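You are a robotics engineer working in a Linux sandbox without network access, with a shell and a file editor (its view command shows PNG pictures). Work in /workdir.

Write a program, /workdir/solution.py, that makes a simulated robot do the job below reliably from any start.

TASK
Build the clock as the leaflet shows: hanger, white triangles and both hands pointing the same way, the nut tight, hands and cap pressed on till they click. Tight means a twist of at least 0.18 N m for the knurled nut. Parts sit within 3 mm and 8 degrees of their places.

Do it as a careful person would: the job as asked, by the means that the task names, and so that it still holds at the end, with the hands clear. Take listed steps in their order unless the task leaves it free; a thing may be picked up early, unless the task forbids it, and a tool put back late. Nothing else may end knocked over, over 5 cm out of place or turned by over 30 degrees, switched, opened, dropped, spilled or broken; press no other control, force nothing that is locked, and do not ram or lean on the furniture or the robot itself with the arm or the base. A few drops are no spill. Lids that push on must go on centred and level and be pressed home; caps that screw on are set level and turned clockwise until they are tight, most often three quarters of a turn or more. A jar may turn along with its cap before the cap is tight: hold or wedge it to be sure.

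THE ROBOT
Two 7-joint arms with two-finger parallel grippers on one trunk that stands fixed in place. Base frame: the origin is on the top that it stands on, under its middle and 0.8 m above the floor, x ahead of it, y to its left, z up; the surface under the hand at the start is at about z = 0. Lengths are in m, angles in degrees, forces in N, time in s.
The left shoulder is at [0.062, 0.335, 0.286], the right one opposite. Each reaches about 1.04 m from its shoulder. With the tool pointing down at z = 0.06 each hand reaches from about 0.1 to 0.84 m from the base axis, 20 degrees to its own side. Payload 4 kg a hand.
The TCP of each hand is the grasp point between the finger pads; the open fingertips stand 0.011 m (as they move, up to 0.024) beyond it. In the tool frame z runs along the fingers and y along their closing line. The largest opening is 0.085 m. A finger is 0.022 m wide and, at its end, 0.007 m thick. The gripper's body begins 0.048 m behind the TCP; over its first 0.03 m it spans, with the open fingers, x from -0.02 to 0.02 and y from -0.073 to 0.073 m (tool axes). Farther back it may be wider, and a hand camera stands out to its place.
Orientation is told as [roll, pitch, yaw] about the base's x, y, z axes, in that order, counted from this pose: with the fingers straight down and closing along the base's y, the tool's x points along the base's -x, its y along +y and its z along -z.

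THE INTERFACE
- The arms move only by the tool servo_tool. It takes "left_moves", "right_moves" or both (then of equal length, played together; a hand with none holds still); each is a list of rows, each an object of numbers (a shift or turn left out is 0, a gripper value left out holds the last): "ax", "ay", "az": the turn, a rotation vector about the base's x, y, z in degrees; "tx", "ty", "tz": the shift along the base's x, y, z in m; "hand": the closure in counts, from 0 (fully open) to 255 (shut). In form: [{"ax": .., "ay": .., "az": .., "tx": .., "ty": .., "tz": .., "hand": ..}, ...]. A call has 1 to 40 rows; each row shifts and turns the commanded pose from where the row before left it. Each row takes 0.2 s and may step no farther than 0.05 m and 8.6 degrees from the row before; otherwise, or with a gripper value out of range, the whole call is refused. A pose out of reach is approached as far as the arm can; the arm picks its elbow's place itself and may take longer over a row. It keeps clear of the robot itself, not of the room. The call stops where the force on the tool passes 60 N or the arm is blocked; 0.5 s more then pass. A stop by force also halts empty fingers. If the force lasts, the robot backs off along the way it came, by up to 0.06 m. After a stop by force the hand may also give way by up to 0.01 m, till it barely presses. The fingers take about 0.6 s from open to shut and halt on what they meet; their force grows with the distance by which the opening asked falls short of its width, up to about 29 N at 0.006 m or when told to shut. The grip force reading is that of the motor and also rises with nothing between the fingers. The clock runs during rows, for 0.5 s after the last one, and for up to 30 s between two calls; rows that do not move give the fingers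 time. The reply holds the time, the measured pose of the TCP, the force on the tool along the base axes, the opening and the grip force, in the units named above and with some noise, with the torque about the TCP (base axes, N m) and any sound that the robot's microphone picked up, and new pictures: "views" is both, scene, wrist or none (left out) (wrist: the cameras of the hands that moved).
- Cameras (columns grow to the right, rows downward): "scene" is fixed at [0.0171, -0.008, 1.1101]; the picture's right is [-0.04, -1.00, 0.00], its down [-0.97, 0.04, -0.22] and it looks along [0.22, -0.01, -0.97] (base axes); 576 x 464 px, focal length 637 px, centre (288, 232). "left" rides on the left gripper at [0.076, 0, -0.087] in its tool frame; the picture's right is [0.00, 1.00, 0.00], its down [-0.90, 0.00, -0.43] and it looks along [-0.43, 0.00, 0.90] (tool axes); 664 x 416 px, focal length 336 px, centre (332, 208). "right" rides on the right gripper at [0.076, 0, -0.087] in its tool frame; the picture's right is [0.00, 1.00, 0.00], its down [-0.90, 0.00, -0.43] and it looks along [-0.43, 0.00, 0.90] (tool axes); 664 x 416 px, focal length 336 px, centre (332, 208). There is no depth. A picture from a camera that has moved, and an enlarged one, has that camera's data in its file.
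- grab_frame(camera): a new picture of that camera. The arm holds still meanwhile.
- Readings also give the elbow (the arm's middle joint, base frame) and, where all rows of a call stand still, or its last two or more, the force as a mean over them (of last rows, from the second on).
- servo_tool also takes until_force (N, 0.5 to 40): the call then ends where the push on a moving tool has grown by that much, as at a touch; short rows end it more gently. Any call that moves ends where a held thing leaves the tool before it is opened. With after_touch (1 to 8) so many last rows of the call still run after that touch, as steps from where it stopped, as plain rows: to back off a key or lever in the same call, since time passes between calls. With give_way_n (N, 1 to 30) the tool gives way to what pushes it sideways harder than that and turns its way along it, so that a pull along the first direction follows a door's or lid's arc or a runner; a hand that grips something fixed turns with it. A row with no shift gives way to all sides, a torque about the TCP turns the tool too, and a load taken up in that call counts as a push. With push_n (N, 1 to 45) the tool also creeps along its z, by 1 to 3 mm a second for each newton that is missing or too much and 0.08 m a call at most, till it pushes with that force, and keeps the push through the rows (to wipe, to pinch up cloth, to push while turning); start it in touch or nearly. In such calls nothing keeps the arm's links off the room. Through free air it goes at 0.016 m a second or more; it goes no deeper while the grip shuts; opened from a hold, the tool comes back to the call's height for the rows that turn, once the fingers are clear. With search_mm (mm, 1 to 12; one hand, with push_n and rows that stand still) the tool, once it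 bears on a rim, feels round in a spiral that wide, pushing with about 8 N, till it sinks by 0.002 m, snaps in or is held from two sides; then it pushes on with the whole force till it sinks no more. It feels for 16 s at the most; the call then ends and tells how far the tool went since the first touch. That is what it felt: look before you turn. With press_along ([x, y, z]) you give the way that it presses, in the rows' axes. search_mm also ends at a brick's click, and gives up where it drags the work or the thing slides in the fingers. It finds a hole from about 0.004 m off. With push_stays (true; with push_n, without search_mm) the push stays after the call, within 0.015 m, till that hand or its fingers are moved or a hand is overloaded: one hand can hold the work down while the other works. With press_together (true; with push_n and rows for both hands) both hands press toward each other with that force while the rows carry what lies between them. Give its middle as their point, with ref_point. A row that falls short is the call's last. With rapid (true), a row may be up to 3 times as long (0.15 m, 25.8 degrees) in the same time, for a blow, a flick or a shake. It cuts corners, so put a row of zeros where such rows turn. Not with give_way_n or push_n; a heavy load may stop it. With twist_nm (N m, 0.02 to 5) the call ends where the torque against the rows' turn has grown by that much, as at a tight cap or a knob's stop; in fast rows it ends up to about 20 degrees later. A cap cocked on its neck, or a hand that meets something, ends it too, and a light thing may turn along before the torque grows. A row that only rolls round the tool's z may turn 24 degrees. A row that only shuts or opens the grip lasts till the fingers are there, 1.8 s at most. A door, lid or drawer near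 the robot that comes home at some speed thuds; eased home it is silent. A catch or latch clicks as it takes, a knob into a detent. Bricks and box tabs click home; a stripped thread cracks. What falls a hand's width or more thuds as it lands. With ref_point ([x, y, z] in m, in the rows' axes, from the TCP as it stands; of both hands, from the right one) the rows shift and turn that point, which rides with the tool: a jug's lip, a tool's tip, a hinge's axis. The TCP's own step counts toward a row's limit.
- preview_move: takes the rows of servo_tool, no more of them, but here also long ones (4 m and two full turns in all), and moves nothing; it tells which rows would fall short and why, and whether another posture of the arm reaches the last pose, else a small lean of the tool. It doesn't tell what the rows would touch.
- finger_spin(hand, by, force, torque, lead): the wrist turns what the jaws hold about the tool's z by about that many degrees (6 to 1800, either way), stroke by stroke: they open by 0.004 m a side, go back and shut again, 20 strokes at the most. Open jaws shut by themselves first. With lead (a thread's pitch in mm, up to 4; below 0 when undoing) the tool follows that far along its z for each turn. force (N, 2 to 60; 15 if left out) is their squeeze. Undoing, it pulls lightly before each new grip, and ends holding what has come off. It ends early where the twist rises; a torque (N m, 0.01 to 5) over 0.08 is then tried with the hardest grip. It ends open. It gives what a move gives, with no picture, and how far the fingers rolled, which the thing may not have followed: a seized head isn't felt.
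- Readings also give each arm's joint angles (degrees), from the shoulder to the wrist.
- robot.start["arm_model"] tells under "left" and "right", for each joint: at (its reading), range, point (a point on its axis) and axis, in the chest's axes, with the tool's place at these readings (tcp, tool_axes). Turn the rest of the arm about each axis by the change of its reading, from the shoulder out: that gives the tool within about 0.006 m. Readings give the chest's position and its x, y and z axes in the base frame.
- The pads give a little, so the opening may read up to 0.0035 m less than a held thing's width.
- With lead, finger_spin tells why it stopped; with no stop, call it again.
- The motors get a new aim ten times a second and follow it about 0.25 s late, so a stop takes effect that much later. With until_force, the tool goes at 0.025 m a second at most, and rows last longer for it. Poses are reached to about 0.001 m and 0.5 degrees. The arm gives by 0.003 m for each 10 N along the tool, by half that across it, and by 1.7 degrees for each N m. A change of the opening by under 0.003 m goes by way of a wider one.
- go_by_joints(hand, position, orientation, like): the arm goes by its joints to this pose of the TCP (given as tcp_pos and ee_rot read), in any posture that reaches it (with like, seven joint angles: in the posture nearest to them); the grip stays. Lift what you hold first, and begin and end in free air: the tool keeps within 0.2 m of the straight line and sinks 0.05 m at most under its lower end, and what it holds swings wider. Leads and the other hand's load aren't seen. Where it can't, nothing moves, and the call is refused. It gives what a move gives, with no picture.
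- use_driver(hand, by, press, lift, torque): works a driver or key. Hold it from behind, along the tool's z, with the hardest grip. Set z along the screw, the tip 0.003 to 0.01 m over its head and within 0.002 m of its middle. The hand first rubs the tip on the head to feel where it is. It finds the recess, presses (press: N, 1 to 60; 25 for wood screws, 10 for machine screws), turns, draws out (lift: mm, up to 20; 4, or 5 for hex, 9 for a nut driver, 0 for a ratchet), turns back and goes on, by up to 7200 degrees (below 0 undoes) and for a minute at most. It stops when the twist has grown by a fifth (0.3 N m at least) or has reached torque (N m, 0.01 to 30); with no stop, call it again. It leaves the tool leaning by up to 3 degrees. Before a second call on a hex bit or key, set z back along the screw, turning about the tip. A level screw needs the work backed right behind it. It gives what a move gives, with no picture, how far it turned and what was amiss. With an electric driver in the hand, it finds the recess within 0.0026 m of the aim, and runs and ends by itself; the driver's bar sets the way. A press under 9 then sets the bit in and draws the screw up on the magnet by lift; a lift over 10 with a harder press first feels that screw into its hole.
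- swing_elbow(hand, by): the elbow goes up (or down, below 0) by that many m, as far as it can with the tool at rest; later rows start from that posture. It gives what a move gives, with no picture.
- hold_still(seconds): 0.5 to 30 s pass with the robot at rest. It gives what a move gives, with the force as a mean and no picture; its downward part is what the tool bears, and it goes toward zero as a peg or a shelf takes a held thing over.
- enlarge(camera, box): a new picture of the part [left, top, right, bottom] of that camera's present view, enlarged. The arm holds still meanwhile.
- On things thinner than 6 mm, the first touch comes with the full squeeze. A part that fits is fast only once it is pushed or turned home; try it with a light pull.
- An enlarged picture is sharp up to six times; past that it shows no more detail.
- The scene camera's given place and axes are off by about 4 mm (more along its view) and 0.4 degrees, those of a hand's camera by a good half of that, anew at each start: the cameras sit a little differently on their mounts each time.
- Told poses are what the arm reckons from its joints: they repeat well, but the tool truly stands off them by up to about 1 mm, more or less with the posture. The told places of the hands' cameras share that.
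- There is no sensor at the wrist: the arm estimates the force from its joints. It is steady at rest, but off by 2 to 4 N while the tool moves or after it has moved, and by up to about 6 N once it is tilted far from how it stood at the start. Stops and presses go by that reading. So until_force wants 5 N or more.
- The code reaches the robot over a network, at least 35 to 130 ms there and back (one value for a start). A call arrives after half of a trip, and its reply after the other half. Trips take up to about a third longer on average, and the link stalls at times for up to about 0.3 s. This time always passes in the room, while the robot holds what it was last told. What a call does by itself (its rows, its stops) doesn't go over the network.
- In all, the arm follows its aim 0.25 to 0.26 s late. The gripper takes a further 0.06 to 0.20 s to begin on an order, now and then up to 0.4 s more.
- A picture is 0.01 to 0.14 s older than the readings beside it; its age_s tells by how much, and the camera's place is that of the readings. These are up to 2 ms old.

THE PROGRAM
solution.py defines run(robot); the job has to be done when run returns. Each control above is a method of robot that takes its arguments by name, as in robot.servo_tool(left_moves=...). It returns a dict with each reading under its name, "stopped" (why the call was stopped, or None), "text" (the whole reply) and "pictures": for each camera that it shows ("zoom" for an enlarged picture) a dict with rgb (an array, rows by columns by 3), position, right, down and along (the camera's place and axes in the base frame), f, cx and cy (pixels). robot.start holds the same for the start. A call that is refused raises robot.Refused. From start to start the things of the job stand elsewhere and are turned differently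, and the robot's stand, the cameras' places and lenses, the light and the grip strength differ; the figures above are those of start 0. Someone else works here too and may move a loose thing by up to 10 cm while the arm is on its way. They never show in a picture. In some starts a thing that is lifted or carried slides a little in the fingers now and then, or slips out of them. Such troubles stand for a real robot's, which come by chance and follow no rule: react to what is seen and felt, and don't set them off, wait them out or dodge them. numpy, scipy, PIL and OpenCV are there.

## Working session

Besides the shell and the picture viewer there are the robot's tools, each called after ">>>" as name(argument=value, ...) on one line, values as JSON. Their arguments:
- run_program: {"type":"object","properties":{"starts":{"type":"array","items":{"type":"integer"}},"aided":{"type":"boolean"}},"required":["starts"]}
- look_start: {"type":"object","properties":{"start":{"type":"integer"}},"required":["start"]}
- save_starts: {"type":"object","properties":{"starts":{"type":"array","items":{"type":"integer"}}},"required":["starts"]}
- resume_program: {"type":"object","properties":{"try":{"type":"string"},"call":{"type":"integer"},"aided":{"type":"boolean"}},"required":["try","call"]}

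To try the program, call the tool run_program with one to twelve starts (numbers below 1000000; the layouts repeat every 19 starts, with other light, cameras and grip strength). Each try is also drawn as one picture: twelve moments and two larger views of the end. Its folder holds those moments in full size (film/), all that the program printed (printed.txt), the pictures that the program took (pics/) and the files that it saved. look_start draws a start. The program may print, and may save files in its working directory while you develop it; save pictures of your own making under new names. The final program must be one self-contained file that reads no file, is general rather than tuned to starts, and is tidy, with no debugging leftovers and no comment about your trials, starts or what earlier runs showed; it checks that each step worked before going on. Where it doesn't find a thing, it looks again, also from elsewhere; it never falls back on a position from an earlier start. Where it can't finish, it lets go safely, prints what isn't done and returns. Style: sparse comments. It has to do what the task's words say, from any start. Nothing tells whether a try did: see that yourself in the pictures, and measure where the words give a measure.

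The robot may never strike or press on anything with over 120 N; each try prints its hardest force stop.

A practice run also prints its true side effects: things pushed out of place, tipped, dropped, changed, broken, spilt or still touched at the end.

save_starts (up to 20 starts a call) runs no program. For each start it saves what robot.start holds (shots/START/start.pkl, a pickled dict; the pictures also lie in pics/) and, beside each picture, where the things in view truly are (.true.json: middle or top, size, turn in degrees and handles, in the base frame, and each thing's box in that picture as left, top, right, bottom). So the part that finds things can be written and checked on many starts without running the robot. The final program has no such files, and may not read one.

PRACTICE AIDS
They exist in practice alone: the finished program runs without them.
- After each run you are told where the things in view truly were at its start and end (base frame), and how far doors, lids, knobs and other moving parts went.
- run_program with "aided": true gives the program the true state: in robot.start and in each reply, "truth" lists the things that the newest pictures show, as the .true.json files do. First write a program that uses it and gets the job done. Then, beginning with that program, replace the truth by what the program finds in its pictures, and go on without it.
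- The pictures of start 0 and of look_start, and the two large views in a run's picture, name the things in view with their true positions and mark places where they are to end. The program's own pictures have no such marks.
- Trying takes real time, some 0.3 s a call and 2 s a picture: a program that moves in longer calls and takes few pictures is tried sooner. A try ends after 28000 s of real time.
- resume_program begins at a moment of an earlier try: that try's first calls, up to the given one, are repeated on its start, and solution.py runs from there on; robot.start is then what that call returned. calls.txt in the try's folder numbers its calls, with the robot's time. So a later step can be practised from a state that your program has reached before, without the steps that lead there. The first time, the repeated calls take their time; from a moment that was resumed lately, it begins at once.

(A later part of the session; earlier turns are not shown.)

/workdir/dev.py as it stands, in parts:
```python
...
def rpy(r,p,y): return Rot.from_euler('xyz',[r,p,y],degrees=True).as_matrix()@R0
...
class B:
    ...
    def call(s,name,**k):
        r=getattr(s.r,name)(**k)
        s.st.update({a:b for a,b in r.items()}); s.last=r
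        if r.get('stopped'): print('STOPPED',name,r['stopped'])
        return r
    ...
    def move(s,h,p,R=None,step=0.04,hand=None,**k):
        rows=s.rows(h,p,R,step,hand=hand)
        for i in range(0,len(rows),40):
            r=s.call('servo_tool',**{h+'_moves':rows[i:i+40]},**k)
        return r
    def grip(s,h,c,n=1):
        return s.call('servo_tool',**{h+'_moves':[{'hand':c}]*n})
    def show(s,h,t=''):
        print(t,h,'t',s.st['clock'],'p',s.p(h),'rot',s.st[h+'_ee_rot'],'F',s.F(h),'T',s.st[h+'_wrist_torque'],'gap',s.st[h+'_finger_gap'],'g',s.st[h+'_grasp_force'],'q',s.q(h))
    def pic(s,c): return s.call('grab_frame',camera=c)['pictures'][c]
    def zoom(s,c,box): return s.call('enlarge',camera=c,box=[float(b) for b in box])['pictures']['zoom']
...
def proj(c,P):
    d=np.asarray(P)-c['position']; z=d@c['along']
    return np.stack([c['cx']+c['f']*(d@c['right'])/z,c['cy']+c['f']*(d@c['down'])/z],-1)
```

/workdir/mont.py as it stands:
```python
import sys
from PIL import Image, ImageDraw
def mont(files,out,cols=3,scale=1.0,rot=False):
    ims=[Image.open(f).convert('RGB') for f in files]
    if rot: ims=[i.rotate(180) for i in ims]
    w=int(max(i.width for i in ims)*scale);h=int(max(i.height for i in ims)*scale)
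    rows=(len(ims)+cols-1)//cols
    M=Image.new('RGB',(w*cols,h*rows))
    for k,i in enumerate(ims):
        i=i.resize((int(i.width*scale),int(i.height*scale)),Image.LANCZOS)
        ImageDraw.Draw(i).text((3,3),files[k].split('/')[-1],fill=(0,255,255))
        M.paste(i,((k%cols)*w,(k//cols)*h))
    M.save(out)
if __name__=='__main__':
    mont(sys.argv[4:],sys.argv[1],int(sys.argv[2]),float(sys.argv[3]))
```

View /workdir/v/a.png

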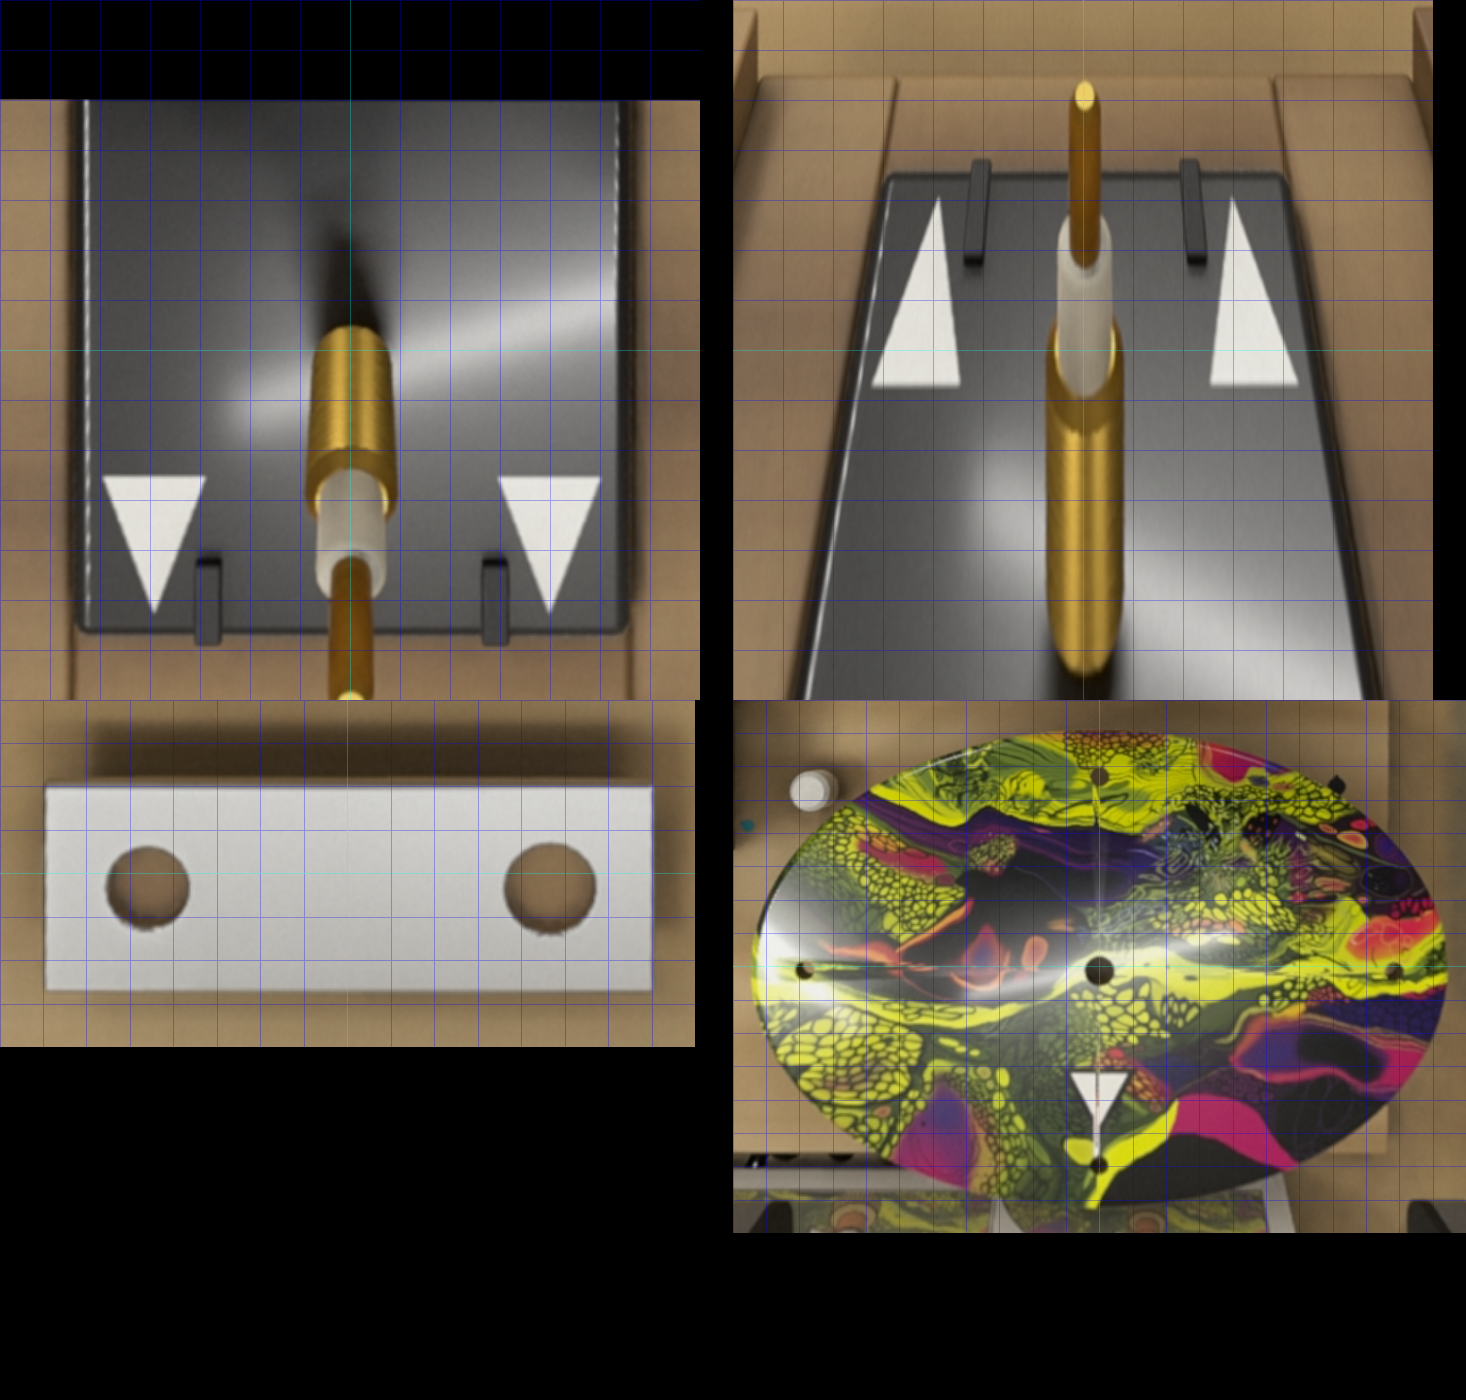

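```bash
cd /workdir; cat > solution.py <<'EOF'
import sys,os,time
sys.path.insert(0,'/workdir')
from dev import *
def run(robot):
    b=B(robot)
    b.move('left',[0.35,0.4,0.3])
    h='right'
    b.move(h,[0.42,0.05,0.25],rpy(0,-30,0)); b.show(h)
    c=b.pic(h)
    for P in ([0.575,0.10,0.18],[0.575,0.0,0.18],[0.50,-0.1,0.04]):
        u=proj(c,P); print(u); b.zoom(h,[u[0]-80,u[1]-50,u[0]+80,u[1]+50])
    b.move(h,[0.26,-0.1,0.12],rpy(0,0,0)); b.show(h)
    for i in range(3):
        b.call('hold_still',seconds=0.5); b.show(h,'hold')
    for i in range(2):
        b.call('servo_tool',right_moves=[{}]); b.show(h,'zero')
    for i in range(3):
        b.move(h,[0.26,-0.1,0.12],rpy(0,0,0)); b.show(h,'corr')
    for d in (0.0002,0.0002,0.0002,0.0005,-0.0005,-0.0002,-0.0002,0.002,-0.002):
        b.call('servo_tool',right_moves=[{'tx':d,'ty':d}]); b.show(h,'d%g'%d)
    for c in (0,60,120,160,190,210,225,240,255):
        b.grip(h,c); b.show(h,'c%d'%c)
        if c in (0,120,190,210,255):
            b.move(h,[0.26,-0.1,0.042]); 
            b.move(h,[0.26,-0.1,0.01],until_force=6,step=0.003); b.show(h,'   touch')
            b.call('hold_still',seconds=0.5); b.show(h,'   hold')
            b.call('servo_tool',right_moves=[{'tz':0.002}]); b.show(h,'   up2')
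            b.move(h,[0.26,-0.1,0.06]); b.show(h,'   up')
            b.pic(h)
    print(b.last['text'])
EOF
```

```text
(no output)
```

>>> run_program(starts=[6])

```text
start 6: the program ran to its end; ended at 60 s after 63 calls; force stops 0; side effects: none; picture: runs/006_start6/film.png
truly, at the start (base frame, m): clock hanger middle [0.453, -0.045, 0.018], turned 0.0 degrees; rubber washer middle [0.217, 0.07, 0.019], turned -90.0 degrees; poured clock face middle [0.4, 0.19, 0.062], turned -90.0 degrees; steel washer middle [0.217, 0.005, 0.018], turned -90.0 degrees; hour stud middle [0.474, -0.141, 0.017], turned -20.0 degrees; hour stud middle [0.351, -0.126, 0.017], turned 14.0 degrees; hour stud middle [0.269, 0.13, 0.017], turned 97.0 degrees; hour stud middle [0.351, 0.086, 0.017], turned -78.0 degrees; knurled nut middle [0.182, -0.11, 0.014], turned 151.0 degrees; hour hand middle [0.129, -0.055, 0.005], turned 99.0 degrees; minute hand middle [0.146, 0.201, 0.005], turned -125.0 degrees; centre cap middle [0.377, -0.213, 0.015], turned -4.0 degrees; clock leaflet middle [0.595, 0.05, 0.133], turned -90.0 degrees; clock kit board middle [0.335, 0.04, 0.03], turned -90.0 degrees; clock movement middle [0.335, -0.01, 0.07], turned -90.0 degrees; cup of magenta paint middle [0.416, -0.272, 0.024], turned -90.0 degrees
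truly, at the end (base frame, m): clock hanger middle [0.453, -0.045, 0.018], turned 0.0 degrees; rubber washer middle [0.217, 0.07, 0.019], turned -90.0 degrees; poured clock face middle [0.4, 0.19, 0.062], turned -90.0 degrees; steel washer middle [0.217, 0.005, 0.018], turned -90.0 degrees; hour stud middle [0.474, -0.141, 0.017], turned -20.0 degrees; hour stud middle [0.351, -0.126, 0.017], turned 14.0 degrees; hour stud middle [0.269, 0.13, 0.017], turned 97.0 degrees; hour stud middle [0.351, 0.086, 0.017], turned -78.0 degrees; knurled nut middle [0.182, -0.11, 0.014], turned 151.0 degrees; hour hand middle [0.129, -0.055, 0.005], turned 99.0 degrees; minute hand middle [0.146, 0.201, 0.005], turned -125.0 degrees; centre cap middle [0.377, -0.213, 0.015], turned -4.0 degrees; clock movement middle [0.335, -0.01, 0.07], turned -90.0 degrees; clock kit board middle [0.335, 0.04, 0.03], turned -90.0 degrees; cup of white paint middle [0.328, -0.286, 0.024], turned -50.0 degrees; cup of magenta paint middle [0.416, -0.272, 0.024], turned -90.0 degrees
truly, parts that move: blower switch slides from 0 (shut) to 9 (open) mm: 0 at the start, 0 to 0 on the way, 0 at the end
0.09] gap 0.0221 g 0.0 q [ 20.5  32.7 -37.9 130.8  42.5  29.1  87.4]
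c210 right t 46.7 p [ 0.2592 -0.1006  0.0596] rot [0.1, 0.2, -0.3] F [-0.5 -0.6 -0.7] T [0.23, -0.07, 0.01] gap 0.0154 g 0.2 q [ 20.4  32.8 -37.9 130.7  42.5  29.2  87.5]
STOPPED servo_tool stopped in row 5 (right hand): the force on the tool changed by as much as was asked; the commanded pose now lies on the row's line, as far along as the tool got
   touch right t 49.2 p [ 0.2605 -0.0991  0.0329] rot [0.0, 0.2, -0.2] F [-1.   0.9  0.7] T [-0.01, -0.05, 0.03] gap 0.0154 g 0.1 q [ 25.4  36.2 -31.5 131.6  48.4  24.1  82.2]
   hold right t 50.3 p [ 0.2607 -0.0991  0.0329] rot [0.1, 0.2, -0.3] F [-1.2  0.8  0.4] T [-0.01, -0.06, 0.01] gap 0.0154 g 0.0 q [ 25.3  36.2 -31.5 131.6  48.4  24.1  82.3]
   up2 right t 51.1 p [ 0.261  -0.0989  0.0349] rot [0.1, 0.2, -0.2] F [-0.7  0.1 -0.8] T [0.17, 0.02, -0.03] gap 0.0154 g 0.1 q [ 24.9  35.9 -32.  131.5  48.   24.5  82.7]
   up right t 51.9 p [ 0.2589 -0.1008  0.0595] rot [0.1, 0.2, -0.2] F [-1.   0.2 -1.4] T [0.1, -0.05, -0.05] gap 0.0154 g 0.1 q [ 20.5  32.8 -37.9 130.9  42.9  29.   87. ]
c225 right t 53.0 p [ 0.2589 -0.1005  0.0598] rot [0.1, 0.2, -0.3] F [-1.4 -0.1 -1.3] T [0.02, -0.1, 0.0] gap 0.0099 g 0.0 q [ 20.4  32.8 -38.  130.8  42.7  29.2  87.1]
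c240 right t 53.9 p [ 0.259  -0.1005  0.0598] rot [0.1, 0.2, -0.3] F [-1.4  0.  -1.2] T [0.02, -0.06, 0.02] gap 0.0045 g 0.1 q [ 20.4  32.8 -38.  130.8  42.7  29.2  87.1]
c255 right t 54.9 p [ 0.2589 -0.1005  0.0598] rot [0.1, 0.2, -0.3] F [-1.2  0.1 -1.2] T [0.01, -0.04, -0.02] gap 0.0 g 16.9 q [ 20.4  32.8 -38.  130.8  42.7  29.2  87.1]
STOPPED servo_tool stopped in row 5 (right hand): the force on the tool changed by as much as was asked; the commanded pose now lies on the row's line, as far along as the tool got
   touch right t 57.4 p [ 0.2598 -0.1006  0.0324] rot [0.0, 0.2, -0.2] F [-0.7 -0.9  0.8] T [0.31, 0.04, 0.0] gap 0.0 g 10.8 q [ 25.3  36.2 -31.5 131.9  48.9  23.9  81.8]
   hold right t 58.4 p [ 0.2602 -0.1005  0.0324] rot [0.1, 0.2, -0.3] F [-0.5 -1.1  0.3] T [0.29, -0.04, -0.05] gap 0.0 g 17.1 q [ 25.3  36.2 -31.5 131.9  48.9  23.9  81.8]
   up2 right t 59.2 p [ 0.2603 -0.1003  0.0346] rot [0.1, 0.2, -0.3] F [ 0.1 -0.4 -0.9] T [0.16, 0.08, -0.04] gap 0.0 g 17.1 q [ 24.9  35.9 -32.  131.8  48.5  24.3  82.2]
   up right t 60.0 p [ 0.2596 -0.0999  0.06  ] rot [0.1, 0.1, -0.2] F [-0.4  0.6 -0.9] T [-0.06, 0.03, -0.08] gap 0.0 g 17.0 q [ 20.3  32.9 -38.2 130.7  43.   29.3  86.9]
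taken
```

```bash
cd /workdir; cut -c1-135 runs/006_start6/printed.txt | grep -v STOPPED | head -48; python3 mont.py v/a.png 3 1 $(ls runs/006_start6/pics/*.png | tail -n +4| head -9)
```

```text
 right t 5.6 p [0.4199 0.0496 0.2498] rot [-0.1, -30.1, 0.1] F [-1.1 -1.2  0. ] T [0.29, -0.14, -0.12] gap 0.0851 g 0.0 q [ 36.   27.  
[391.3508 280.8221]
[270.5977 280.7149]
[160.4737  96.6197]
 right t 8.8 p [ 0.2606 -0.0997  0.1208] rot [0.0, -0.1, 0.1] F [-1.6  0.  -0.4] T [0.15, -0.18, 0.12] gap 0.0851 g 0.1 q [ 11.5  25.1 
hold right t 10.1 p [ 0.2606 -0.0997  0.1209] rot [0.0, -0.1, 0.1] F [-1.5  0.  -0.3] T [0.08, -0.16, 0.04] gap 0.0851 g 0.1 q [ 11.5  
hold right t 11.1 p [ 0.2606 -0.0997  0.1209] rot [0.0, -0.1, 0.1] F [-1.7 -0.3 -0.4] T [0.13, -0.22, 0.04] gap 0.0851 g 0.1 q [ 11.5  
hold right t 12.2 p [ 0.2606 -0.0997  0.1209] rot [0.0, -0.1, 0.1] F [-1.9  0.  -0.6] T [0.15, -0.21, 0.01] gap 0.0851 g 0.1 q [ 11.5  
zero right t 13.0 p [ 0.2606 -0.0997  0.1209] rot [0.0, -0.1, 0.1] F [-1.9  0.  -0.7] T [0.19, -0.21, 0.0] gap 0.0851 g 0.2 q [ 11.5  2
zero right t 13.8 p [ 0.2606 -0.0997  0.1209] rot [0.0, -0.1, 0.1] F [-1.9  0.2 -0.6] T [0.18, -0.22, 0.05] gap 0.0851 g 0.1 q [ 11.5  
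corr right t 14.6 p [ 0.2605 -0.0996  0.1196] rot [0.0, -0.1, 0.1] F [-1.8  0.  -0.7] T [0.15, -0.2, 0.07] gap 0.0851 g 0.1 q [ 11.7  2
corr right t 15.4 p [ 0.2597 -0.1004  0.1196] rot [0.0, -0.1, 0.1] F [-0.9  0.4  0. ] T [0.03, 0.01, 0.01] gap 0.0851 g 0.0 q [ 11.6  2
corr right t 16.2 p [ 0.2601 -0.099   0.1198] rot [0.1, 0.4, -0.3] F [-0.5  0.8  0.6] T [0.08, -0.1, 0.09] gap 0.0851 g 0.0 q [ 11.3  2
d0.0002 right t 17.0 p [ 0.26   -0.0991  0.1198] rot [0.1, 0.3, -0.3] F [-0.5  0.6  0.6] T [0.1, -0.07, 0.08] gap 0.0851 g 0.0 q [ 11.3
d0.0002 right t 17.8 p [ 0.26   -0.0991  0.1198] rot [0.1, 0.3, -0.3] F [-0.2  0.8  0.7] T [0.07, -0.06, 0.08] gap 0.0851 g 0.1 q [ 11.
d0.0002 right t 18.5 p [ 0.26   -0.0991  0.1198] rot [0.1, 0.3, -0.3] F [-0.5  0.5  0.3] T [0.15, -0.13, 0.12] gap 0.0851 g 0.0 q [ 11.
d0.0005 right t 19.3 p [ 0.2607 -0.0985  0.1198] rot [0.1, 0.3, -0.3] F [-0.4  0.1  0.3] T [0.23, -0.08, -0.02] gap 0.0851 g 0.1 q [ 11
d-0.0005 right t 20.1 p [ 0.2607 -0.0986  0.1198] rot [0.1, 0.3, -0.3] F [-0.4  0.   0.4] T [0.21, -0.07, 0.01] gap 0.0851 g 0.1 q [ 11
d-0.0002 right t 20.9 p [ 0.2599 -0.0991  0.1195] rot [0.1, 0.3, -0.3] F [-0.6  0.4  0.5] T [0.1, -0.11, 0.02] gap 0.0851 g 0.1 q [ 11.
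d-0.0002 right t 21.7 p [ 0.26   -0.0991  0.1196] rot [0.1, 0.3, -0.3] F [-0.4  0.4  0.4] T [0.08, -0.15, -0.02] gap 0.0851 g 0.0 q [ 1
d0.002 right t 22.5 p [ 0.2619 -0.0975  0.1205] rot [0.1, 0.4, -0.3] F [-0.2  1.  -0.2] T [-0.06, 0.02, 0.06] gap 0.0851 g 0.0 q [ 11.4
d-0.002 right t 23.3 p [ 0.2597 -0.0992  0.12  ] rot [0.1, 0.3, -0.3] F [-0.1  0.3  0.1] T [-0.04, 0.01, 0.02] gap 0.0851 g 0.2 q [ 11.
c0 right t 24.1 p [ 0.2599 -0.0991  0.1201] rot [0.1, 0.3, -0.3] F [-0.4  0.5  0. ] T [0.01, -0.04, -0.05] gap 0.0851 g 0.0 q [ 11.3  2
   touch right t 27.6 p [ 0.2593 -0.1004  0.0194] rot [0.0, 0.3, -0.3] F [-0.8  0.3  0.4] T [-0.06, 0.06, 0.11] gap 0.0851 g 0.4 q [ 28
   hold right t 28.7 p [ 0.2595 -0.1004  0.0195] rot [0.0, 0.3, -0.3] F [-0.8  0.1  0.2] T [-0.13, 0.08, 0.03] gap 0.0851 g 0.2 q [ 28.
   up2 right t 29.5 p [ 0.2599 -0.1003  0.0217] rot [0.1, 0.3, -0.3] F [-0.7  0.2 -0.4] T [0.01, -0.07, 0.0] gap 0.0851 g 0.0 q [ 28.1 
   up right t 30.3 p [ 0.2596 -0.1001  0.0594] rot [0.1, 0.2, -0.2] F [-0.6 -0.5 -1. ] T [0.17, -0.07, 0.1] gap 0.0851 g 0.0 q [ 20.8  
c60 right t 31.6 p [ 0.2596 -0.1     0.0599] rot [0.1, 0.3, -0.3] F [ 0.  -0.4 -0.6] T [0.14, 0.06, 0.01] gap 0.0653 g 0.0 q [ 20.7  32
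c120 right t 32.8 p [ 0.2595 -0.1     0.0599] rot [0.1, 0.3, -0.3] F [-0.2 -0.5 -0.6] T [0.13, 0.01, -0.05] gap 0.0451 g 0.1 q [ 20.7  
   touch right t 35.5 p [ 0.2604 -0.0995  0.0303] rot [0.0, 0.3, -0.3] F [-0.4  0.7  1.2] T [0.08, -0.18, 0.03] gap 0.0451 g 0.6 q [ 26
   hold right t 36.7 p [ 0.2604 -0.0996  0.0303] rot [0.0, 0.3, -0.3] F [-0.7  1.   0.7] T [0.06, -0.16, 0.01] gap 0.0451 g 0.0 q [ 26.
   up2 right t 37.5 p [ 0.2603 -0.0998  0.0325] rot [0.0, 0.3, -0.2] F [0.  0.3 0.3] T [0.01, 0.03, -0.2] gap 0.0451 g 0.0 q [ 25.7  36
   up right t 38.3 p [ 0.2601 -0.1005  0.0601] rot [0.1, 0.2, -0.2] F [-0.5 -1.  -0.9] T [0.27, -0.04, -0.1] gap 0.0451 g 0.1 q [ 20.5 
c160 right t 39.4 p [ 0.2603 -0.1006  0.06  ] rot [0.1, 0.3, -0.2] F [-0.1 -0.8 -1. ] T [0.12, -0.02, 0.06] gap 0.032 g 0.1 q [ 20.4  3
c190 right t 40.4 p [ 0.2603 -0.1006  0.06  ] rot [0.1, 0.3, -0.2] F [-0.1 -0.6 -1.1] T [0.06, 0.03, 0.08] gap 0.0221 g 0.0 q [ 20.4  3
   touch right t 42.8 p [ 0.2594 -0.1002  0.0326] rot [0.0, 0.3, -0.2] F [0.5 0.4 0.7] T [0.12, 0.22, 0.03] gap 0.0221 g 0.1 q [ 25.6  
   hold right t 43.9 p [ 0.2603 -0.0995  0.0328] rot [0.1, 0.2, -0.2] F [0.7 0.1 0. ] T [0.15, 0.0, -0.08] gap 0.0221 g 0.1 q [ 25.5  3
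   up2 right t 44.7 p [ 0.2602 -0.0996  0.0349] rot [0.1, 0.2, -0.2] F [ 0.4  0.  -0.7] T [0.12, -0.01, -0.05] gap 0.0221 g 0.0 q [ 25.
   up right t 45.5 p [ 0.2591 -0.1006  0.06  ] rot [0.1, 0.2, -0.3] F [-0.6 -0.5 -1.1] T [0.22, -0.18, -0.09] gap 0.0221 g 0.0 q [ 20.5
c210 right t 46.7 p [ 0.2592 -0.1006  0.0596] rot [0.1, 0.2, -0.3] F [-0.5 -0.6 -0.7] T [0.23, -0.07, 0.01] gap 0.0154 g 0.2 q [ 20.4  
   touch right t 49.2 p [ 0.2605 -0.0991  0.0329] rot [0.0, 0.2, -0.2] F [-1.   0.9  0.7] T [-0.01, -0.05, 0.03] gap 0.0154 g 0.1 q [ 2
   hold right t 50.3 p [ 0.2607 -0.0991  0.0329] rot [0.1, 0.2, -0.3] F [-1.2  0.8  0.4] T [-0.01, -0.06, 0.01] gap 0.0154 g 0.0 q [ 25
   up2 right t 51.1 p [ 0.261  -0.0989  0.0349] rot [0.1, 0.2, -0.2] F [-0.7  0.1 -0.8] T [0.17, 0.02, -0.03] gap 0.0154 g 0.1 q [ 24.9
   up right t 51.9 p [ 0.2589 -0.1008  0.0595] rot [0.1, 0.2, -0.2] F [-1.   0.2 -1.4] T [0.1, -0.05, -0.05] gap 0.0154 g 0.1 q [ 20.5 
c225 right t 53.0 p [ 0.2589 -0.1005  0.0598] rot [0.1, 0.2, -0.3] F [-1.4 -0.1 -1.3] T [0.02, -0.1, 0.0] gap 0.0099 g 0.0 q [ 20.4  32
c240 right t 53.9 p [ 0.259  -0.1005  0.0598] rot [0.1, 0.2, -0.3] F [-1.4  0.  -1.2] T [0.02, -0.06, 0.02] gap 0.0045 g 0.1 q [ 20.4  
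c255 right t 54.9 p [ 0.2589 -0.1005  0.0598] rot [0.1, 0.2, -0.3] F [-1.2  0.1 -1.2] T [0.01, -0.04, -0.02] gap 0.0 g 16.9 q [ 20.4  3
   touch right t 57.4 p [ 0.2598 -0.1006  0.0324] rot [0.0, 0.2, -0.2] F [-0.7 -0.9  0.8] T [0.31, 0.04, 0.0] gap 0.0 g 10.8 q [ 25.3  
```

View /workdir/v/a.png

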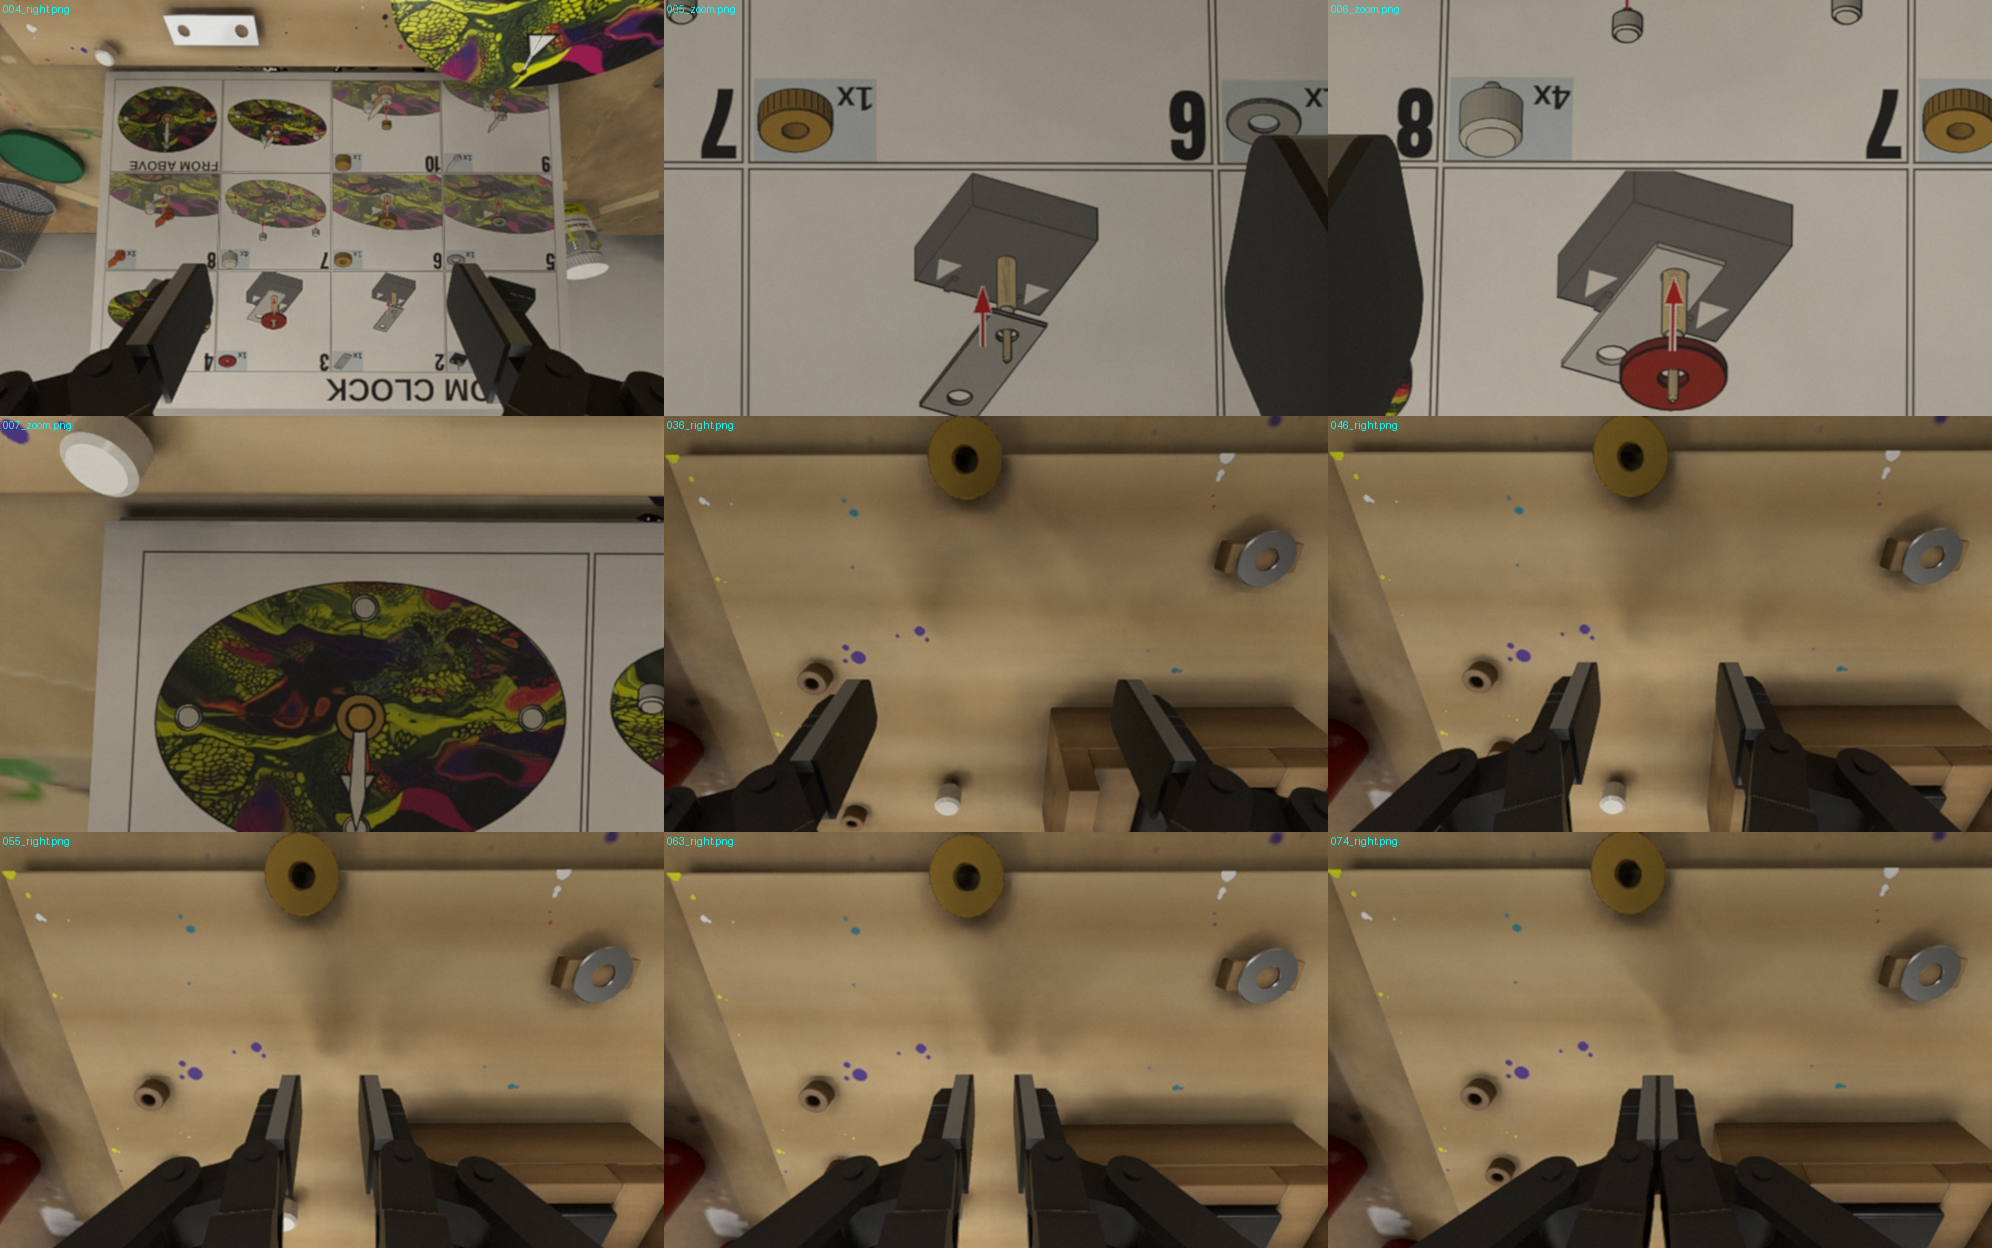

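```bash
cd /workdir
cat > dev.py <<'EOF'
import numpy as np, pickle, math
from scipy.spatial.transform import Rotation as Rot
np.set_printoptions(precision=4,suppress=True,linewidth=150)
R0=np.diag([-1.,1,-1])
def rpy(r,p,y): return Rot.from_euler('xyz',[r,p,y],degrees=True).as_matrix()@R0
def torpy(R): return Rot.from_matrix(R@R0).as_euler('xyz',degrees=True)
def ext(g): return float(np.interp(g,[0,.015,.022,.035,.045,.065,.085],[.0235,.0239,.0237,.0227,.0213,.0172,.0105]))
def cnt(g): return int(np.clip(round(np.interp(g,[0,.0045,.0154,.0221,.032,.0451,.0653,.0851],[253,240,210,190,160,120,60,0])),0,255))
class B:
    def __init__(s,robot):
        s.r=robot; s.st=dict(robot.start); s.truth=robot.start.get('truth'); s.cmd={}
        for h in ('left','right'): s.sync(h)
    def sync(s,h): s.cmd[h]=(s.p(h),s.R(h))
    def call(s,name,**k):
        r=getattr(s.r,name)(**k)
        s.st.update({a:b for a,b in r.items()}); s.last=r
        if r.get('stopped'): print('STOPPED',name,r['stopped'][:250])
        extra=[l for l in r['text'].split('\n') if not l.startswith(('clock','left_','right_','chest','left joints','right joints','taken','stopped')) and 'times; it has' not in l]
        if extra: print('   TEXT',extra)
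        if r.get('truth'): s.truth=r['truth']
        return r
    def p(s,h): return np.array(s.st[h+'_tcp_pos'])
    def R(s,h): return rpy(*s.st[h+'_ee_rot'])
    def q(s,h): return np.array(s.st[h+'_joint angles'])
    def F(s,h): return np.array(s.st[h+'_ft_force'])
    def rows(s,h,p,R=None,step=0.04,ang=8,n=None,hand=None):
        p0,Rc=s.cmd[h]
        R=Rc if R is None else R
        d=np.array(p)-p0
        w=Rot.from_matrix(R@Rc.T).as_rotvec(degrees=True)
        n=n or max(1,math.ceil(np.linalg.norm(d)/step),math.ceil(np.linalg.norm(w)/ang))
        row=dict(zip(['tx','ty','tz','ax','ay','az'],map(float,np.r_[d,w]/n)))
        if hand is not None: row['hand']=hand
        s.cmd[h]=(np.array(p,float),R)
        return [dict(row) for _ in range(n)]
    def move(s,h,p,R=None,step=0.04,hand=None,**k):
        rows=s.rows(h,p,R,step,hand=hand)
        for i in range(0,len(rows),40):
            r=s.call('servo_tool',**{h+'_moves':rows[i:i+40]},**k)
            if r.get('stopped'):
                c=s.cmd[h][0].copy(); c[2]=s.p(h)[2]; s.cmd[h]=(c,s.cmd[h][1]); break
        return r
    def both(s,pl,pr,Rl=None,Rr=None,step=0.04,**k):
        n=1
        for h,p,R in (('left',pl,Rl),('right',pr,Rr)):
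            c=s.cmd[h]; n=max(n,len(s.rows(h,p,R,step))); s.cmd[h]=c
        return s.call('servo_tool',left_moves=s.rows('left',pl,Rl,n=n),right_moves=s.rows('right',pr,Rr,n=n),**k)
    def rel(s,h,d,**k): return s.move(h,s.cmd[h][0]+d,**k)
    def creep(s,h,p,n=3,dz=0.003,show=False):
        p=np.array(p,float)
        s.move(h,p+[0,0,n*dz])
        for i in range(n-1,-1,-1):
            e=p-s.p(h); e[2]=0
            s.move(h,np.r_[s.cmd[h][0][:2]+e[:2]*0.8,p[2]+i*dz])
            if show: print('  creep',(s.p(h)-p-[0,0,i*dz])*1000,s.st[h+'_ee_rot'])
    def grip(s,h,c,n=1):
        return s.call('servo_tool',**{h+'_moves':[{'hand':c}]*n})
    def show(s,h,t=''):
        print(t,h[0],'t',s.st['clock'],'p',s.p(h),'rot',s.st[h+'_ee_rot'],'F',s.F(h),'T',s.st[h+'_wrist_torque'],'gap',s.st[h+'_finger_gap'],'g',s.st[h+'_grasp_force'])
    def pic(s,c): return s.call('grab_frame',camera=c)['pictures'][c]
    def zoom(s,c,box): return s.call('enlarge',camera=c,box=[float(b) for b in box])['pictures']['zoom']
    def cam(s,h):
        if h=='scene': return s.r.start['pictures']['scene'] if 'scene' in s.r.start.get('pictures',{}) else s.pic('scene')
        R=s.R(h); a=np.array([-.4305,0,.9026])
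        return dict(position=s.p(h)+R@[.076,0,-.087],right=R@[0,1,0],down=R@[-a[2],0,a[0]],along=R@a,f=335.7,cx=332,cy=208)
    def at(s,h,P,z=4):
        c=s.cam(h); u=proj(c,P); W,H=2*c['cx'],2*c['cy']; w,hh=W/2/z,H/2/z
        u=np.clip(u,[w,hh],[W-w,H-hh])
        return s.zoom(h,[u[0]-w,u[1]-hh,u[0]+w,u[1]+hh])
    def find(s,name): return [t for t in s.truth if t['name']==name]
    def tell(s,name):
        for t in s.find(name): print('   TRUE',name,t['centre'],t.get('yaw'),t.get('tilt'),t.get('foot_top_z'))
def proj(c,P):
    d=np.asarray(P)-c['position']; z=d@c['along']
    return np.stack([c['cx']+c['f']*(d@c['right'])/z,c['cy']+c['f']*(d@c['down'])/z],-1)
EOF
cat > solution.py <<'EOF'
import sys,os,time
sys.path.insert(0,'/workdir')
from dev import *
def run(robot):
    b=B(robot)
    b.move('left',[0.35,0.4,0.3])
    h='right'; M=np.array([0.335,-0.01,0])
    e=ext(.024)
    b.move(h,[0.43,-0.026,0.2],rpy(0,0,90),hand=cnt(.04))
    b.creep(h,[0.453,-0.026,0.0155+e],show=True); b.at(h,[.453,-.045,.019],2)
    b.grip(h,255); b.show(h,'hanger')
    b.rel(h,[0,0,.11]); b.at(h,b.p(h)+[0,-.02,-e],2); b.tell('clock hanger')
    b.move(h,M+[.042,0,.13+e],rpy(0,0,0))
    b.creep(h,M+[.042,0,.104+e],show=True); b.at(h,M+[0,0,.1],3); b.tell('clock hanger')
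    b.move(h,b.cmd[h][0]*[1,1,0]+[0,0,.045+e],step=.01,until_force=6); b.show(h,'down'); b.at(h,M+[0.01,0,.055],3); b.tell('clock hanger')
    b.grip(h,cnt(.034)); b.rel(h,[0,0,.08]); b.at(h,M+[0.01,0,.055],3); b.tell('clock hanger')
    # rubber
    e=ext(.034)
    b.move(h,[.217,.07,.15],rpy(0,0,60),hand=cnt(.05))
    b.creep(h,[.217,.07,.0172+e],show=True); b.at(h,[.217,.07,.02],3)
    b.grip(h,255); b.show(h,'rubber'); b.rel(h,[0,0,.11]); b.at(h,b.p(h)+[0,0,-e],3); b.tell('rubber washer')
    b.move(h,M+[0,0,.13+e],rpy(0,0,0))
    b.creep(h,M+[0,0,.105+e],show=True); b.at(h,M+[0,0,.1],3)
    b.move(h,b.cmd[h][0]*[1,1,0]+[0,0,.05+e],step=.01,until_force=6); b.show(h,'down'); b.at(h,M+[0.0,0,.055],3); b.tell('rubber washer')
    b.grip(h,cnt(.045)); b.rel(h,[0,0,.1]); b.at(h,M+[0.01,0,.055],3); b.tell('rubber washer')
    # clear stud near face
    e=ext(.014)
    b.move(h,[.351,.086,.15],rpy(0,0,60),hand=cnt(.026))
    b.creep(h,[.351,.086,.016+e],show=True); b.at(h,[.351,.086,.02],5)
    b.grip(h,255); b.show(h,'stud'); b.rel(h,[0,0,.11]); b.at(h,b.p(h)+[0,0,-e],6)
    b.move(h,[.25,-.12,.15],rpy(0,0,0)); b.move(h,[.25,-.12,.025+e]);b.move(h,[.25,-.12,.012+e],step=.01,until_force=6); b.show(h,'down')
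    b.grip(h,cnt(.026)); b.rel(h,[0,0,.1]); b.at(h,[.25,-.12,.02],6); b.tell('hour stud')
    b.show(h)
EOF
```

```text
(no output)
```

>>> run_program(starts=[6], aided=true)

```text
start 6: the program ran to its end; ended at 60 s after 56 calls; force stops 0; side effects: none; picture: runs/007_start6/film.png
truly, at the start (base frame, m): clock hanger middle [0.453, -0.045, 0.018], turned 0.0 degrees; rubber washer middle [0.217, 0.07, 0.019], turned -90.0 degrees; poured clock face middle [0.4, 0.19, 0.062], turned -90.0 degrees; steel washer middle [0.217, 0.005, 0.018], turned -90.0 degrees; hour stud middle [0.474, -0.141, 0.017], turned -20.0 degrees; hour stud middle [0.351, -0.126, 0.017], turned 14.0 degrees; hour stud middle [0.269, 0.13, 0.017], turned 97.0 degrees; hour stud middle [0.351, 0.086, 0.017], turned -78.0 degrees; knurled nut middle [0.182, -0.11, 0.014], turned 151.0 degrees; hour hand middle [0.129, -0.055, 0.005], turned 99.0 degrees; minute hand middle [0.146, 0.201, 0.005], turned -125.0 degrees; centre cap middle [0.377, -0.213, 0.015], turned -4.0 degrees; clock leaflet middle [0.595, 0.05, 0.133], turned -90.0 degrees; clock kit board middle [0.335, 0.04, 0.03], turned -90.0 degrees; clock movement middle [0.335, -0.01, 0.07], turned -90.0 degrees; cup of magenta paint middle [0.416, -0.272, 0.024], turned -90.0 degrees
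truly, at the end (base frame, m): clock hanger middle [0.358, -0.01, 0.054], turned -90.0 degrees; rubber washer middle [0.335, -0.011, 0.057], turned -152.0 degrees; poured clock face middle [0.4, 0.19, 0.062], turned -90.0 degrees; steel washer middle [0.217, 0.005, 0.018], turned -90.0 degrees; hour stud middle [0.474, -0.141, 0.017], turned -20.0 degrees; hour stud middle [0.351, -0.126, 0.017], turned 14.0 degrees; hour stud middle [0.269, 0.13, 0.017], turned 97.0 degrees; hour stud middle [0.25, -0.121, 0.017], turned -138.0 degrees; knurled nut middle [0.182, -0.11, 0.014], turned 151.0 degrees; hour hand middle [0.129, -0.055, 0.005], turned 99.0 degrees; minute hand middle [0.146, 0.201, 0.005], turned -125.0 degrees; centre cap middle [0.377, -0.213, 0.015], turned -4.0 degrees; clock movement middle [0.335, -0.01, 0.07], turned -90.0 degrees; spare paint cup middle [0.257, -0.289, 0.024], turned -90.0 degrees; cup of white paint middle [0.328, -0.286, 0.024], turned -50.0 degrees; clock kit board middle [0.335, 0.04, 0.03], turned -90.0 degrees
truly, parts that move: blower switch slides from 0 (shut) to 9 (open) mm: 0 at the start, 0 to 0 on the way, 0 at the end
0.8538] [-0.1, 0.1, 0.2]
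  creep [-0.4     0.      0.0538] [-0.1, 0.0, 0.2]
  creep [-0.1     0.1     0.6538] [-0.1, 0.0, 0.2]
   TRUE clock hanger [0.358, -0.011, 0.107] -89.0 1 [0.106, 0.108]
STOPPED servo_tool stopped in row 6 (right hand): the force on the tool changed by as much as was asked; the commanded pose now lies on the row's line, as far along as the tool got
down r t 22.0 p [ 0.3766 -0.01    0.0741] rot [-0.1, 0.0, 0.2] F [-1.1 -0.1 -0.4] T [0.23, -0.06, 0.03] gap 0.024 g 20.8
   TRUE clock hanger [0.358, -0.01, 0.056] -89.0 4 [0.052, 0.059]
   TRUE clock hanger [0.358, -0.01, 0.054] -90.0 0 [0.053, 0.055]
  creep [ 0.3    -0.2     0.4231] [0.1, -0.2, 59.9]
  creep [ 0.     -0.1     0.4231] [0.1, -0.2, 59.9]
  creep [0.1    0.     1.0231] [0.1, -0.2, 59.9]
rubber r t 32.2 p [0.2171 0.07   0.0409] rot [0.1, -0.2, 59.9] F [-0.9 -0.1 -0.2] T [0.04, -0.18, 0.06] gap 0.0323 g 20.3
   TRUE rubber washer [0.217, 0.07, 0.13] -91.0 2 [0.127, 0.133]
  creep [0.     0.1    0.7231] [0.0, -0.1, 0.0]
  creep [0.     0.4    1.6231] [0.0, -0.1, 0.0]
  creep [-0.1    -0.8     1.0231] [0.0, -0.1, 0.0]
STOPPED servo_tool stopped in row 6 (right hand): the force on the tool changed by as much as was asked; the commanded pose now lies on the row's line, as far along as the tool got
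down r t 42.1 p [ 0.3352 -0.0105  0.0779] rot [0.0, -0.1, 0.0] F [ 0.3 -0.3  0.6] T [0.06, 0.04, 0.03] gap 0.0323 g 20.4
   TRUE rubber washer [0.335, -0.011, 0.057] -152.0 1 [0.055, 0.06]
   TRUE rubber washer [0.335, -0.011, 0.057] -152.0 0 [0.055, 0.059]
  creep [ 0.8    -0.4     0.6267] [0.1, 0.1, 60.1]
  creep [-0.1    -0.8    -0.0733] [0.1, 0.1, 60.1]
  creep [-0.2     0.5    -0.1733] [0.1, 0.1, 60.1]
stud r t 51.8 p [0.3508 0.0865 0.0399] rot [0.1, 0.1, 60.1] F [-0.1  0.1 -1.2] T [0.12, 0.07, 0.12] gap 0.0134 g 20.3
STOPPED servo_tool stopped in row 2 (right hand): the force on the tool changed by as much as was asked; the commanded pose now lies on the row's line, as far along as the tool got
down r t 57.7 p [ 0.2501 -0.1201  0.0403] rot [-0.2, 0.0, -0.2] F [-0.4 -0.2 -0.1] T [0.25, 0.0, -0.03] gap 0.0134 g 20.4
   TRUE hour stud [0.474, -0.141, 0.017] -20.0 0 [0.009, 0.025]
   TRUE hour stud [0.351, -0.126, 0.017] 14.0 0 [0.009, 0.025]
   TRUE hour stud [0.269, 0.13, 0.017] 97.0 0 [0.009, 0.025]
   TRUE hour stud [0.25, -0.121, 0.017] -138.0 0 [0.009, 0.025]
 r t 60.1 p [ 0.2497 -0.1205  0.1409] rot [0.1, -0.2, -0.1] F [-1.2  1.6 -0.4] T [-0.12, -0.06, -0.06] gap 0.0256 g 0.0
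```

```bash
cd /workdir; head -12 runs/007_start6/printed.txt; python3 mont.py v/a.png 4 0.7 $(ls runs/007_start6/pics/*.png | tail -n +4)
```

```text
  creep [ 0.2    -0.3    -0.1462] [0.0, 0.1, 89.9]
  creep [-0.1     0.7     0.2538] [0.0, 0.1, 89.9]
  creep [ 0.3    -0.1    -0.1462] [0.1, 0.1, 89.9]
hanger r t 11.3 p [ 0.4533 -0.0261  0.039 ] rot [0.1, 0.1, 89.9] F [-1.   0.5 -0.5] T [-0.03, -0.11, 0.05] gap 0.024 g 20.8
   TRUE clock hanger [0.453, -0.045, 0.129] 0.0 1 [0.127, 0.13]
  creep [0.2    0.5    0.8538] [-0.1, 0.1, 0.2]
  creep [-0.4     0.      0.0538] [-0.1, 0.0, 0.2]
  creep [-0.1     0.1     0.6538] [-0.1, 0.0, 0.2]
   TRUE clock hanger [0.358, -0.011, 0.107] -89.0 1 [0.106, 0.108]
STOPPED servo_tool stopped in row 6 (right hand): the force on the tool changed by as much as was asked; the commanded pose now lies on the row's line, as far along as the tool got
down r t 22.0 p [ 0.3766 -0.01    0.0741] rot [-0.1, 0.0, 0.2] F [-1.1 -0.1 -0.4] T [0.23, -0.06, 0.03] gap 0.024 g 20.8
   TRUE clock hanger [0.358, -0.01, 0.056] -89.0 4 [0.052, 0.059]
```

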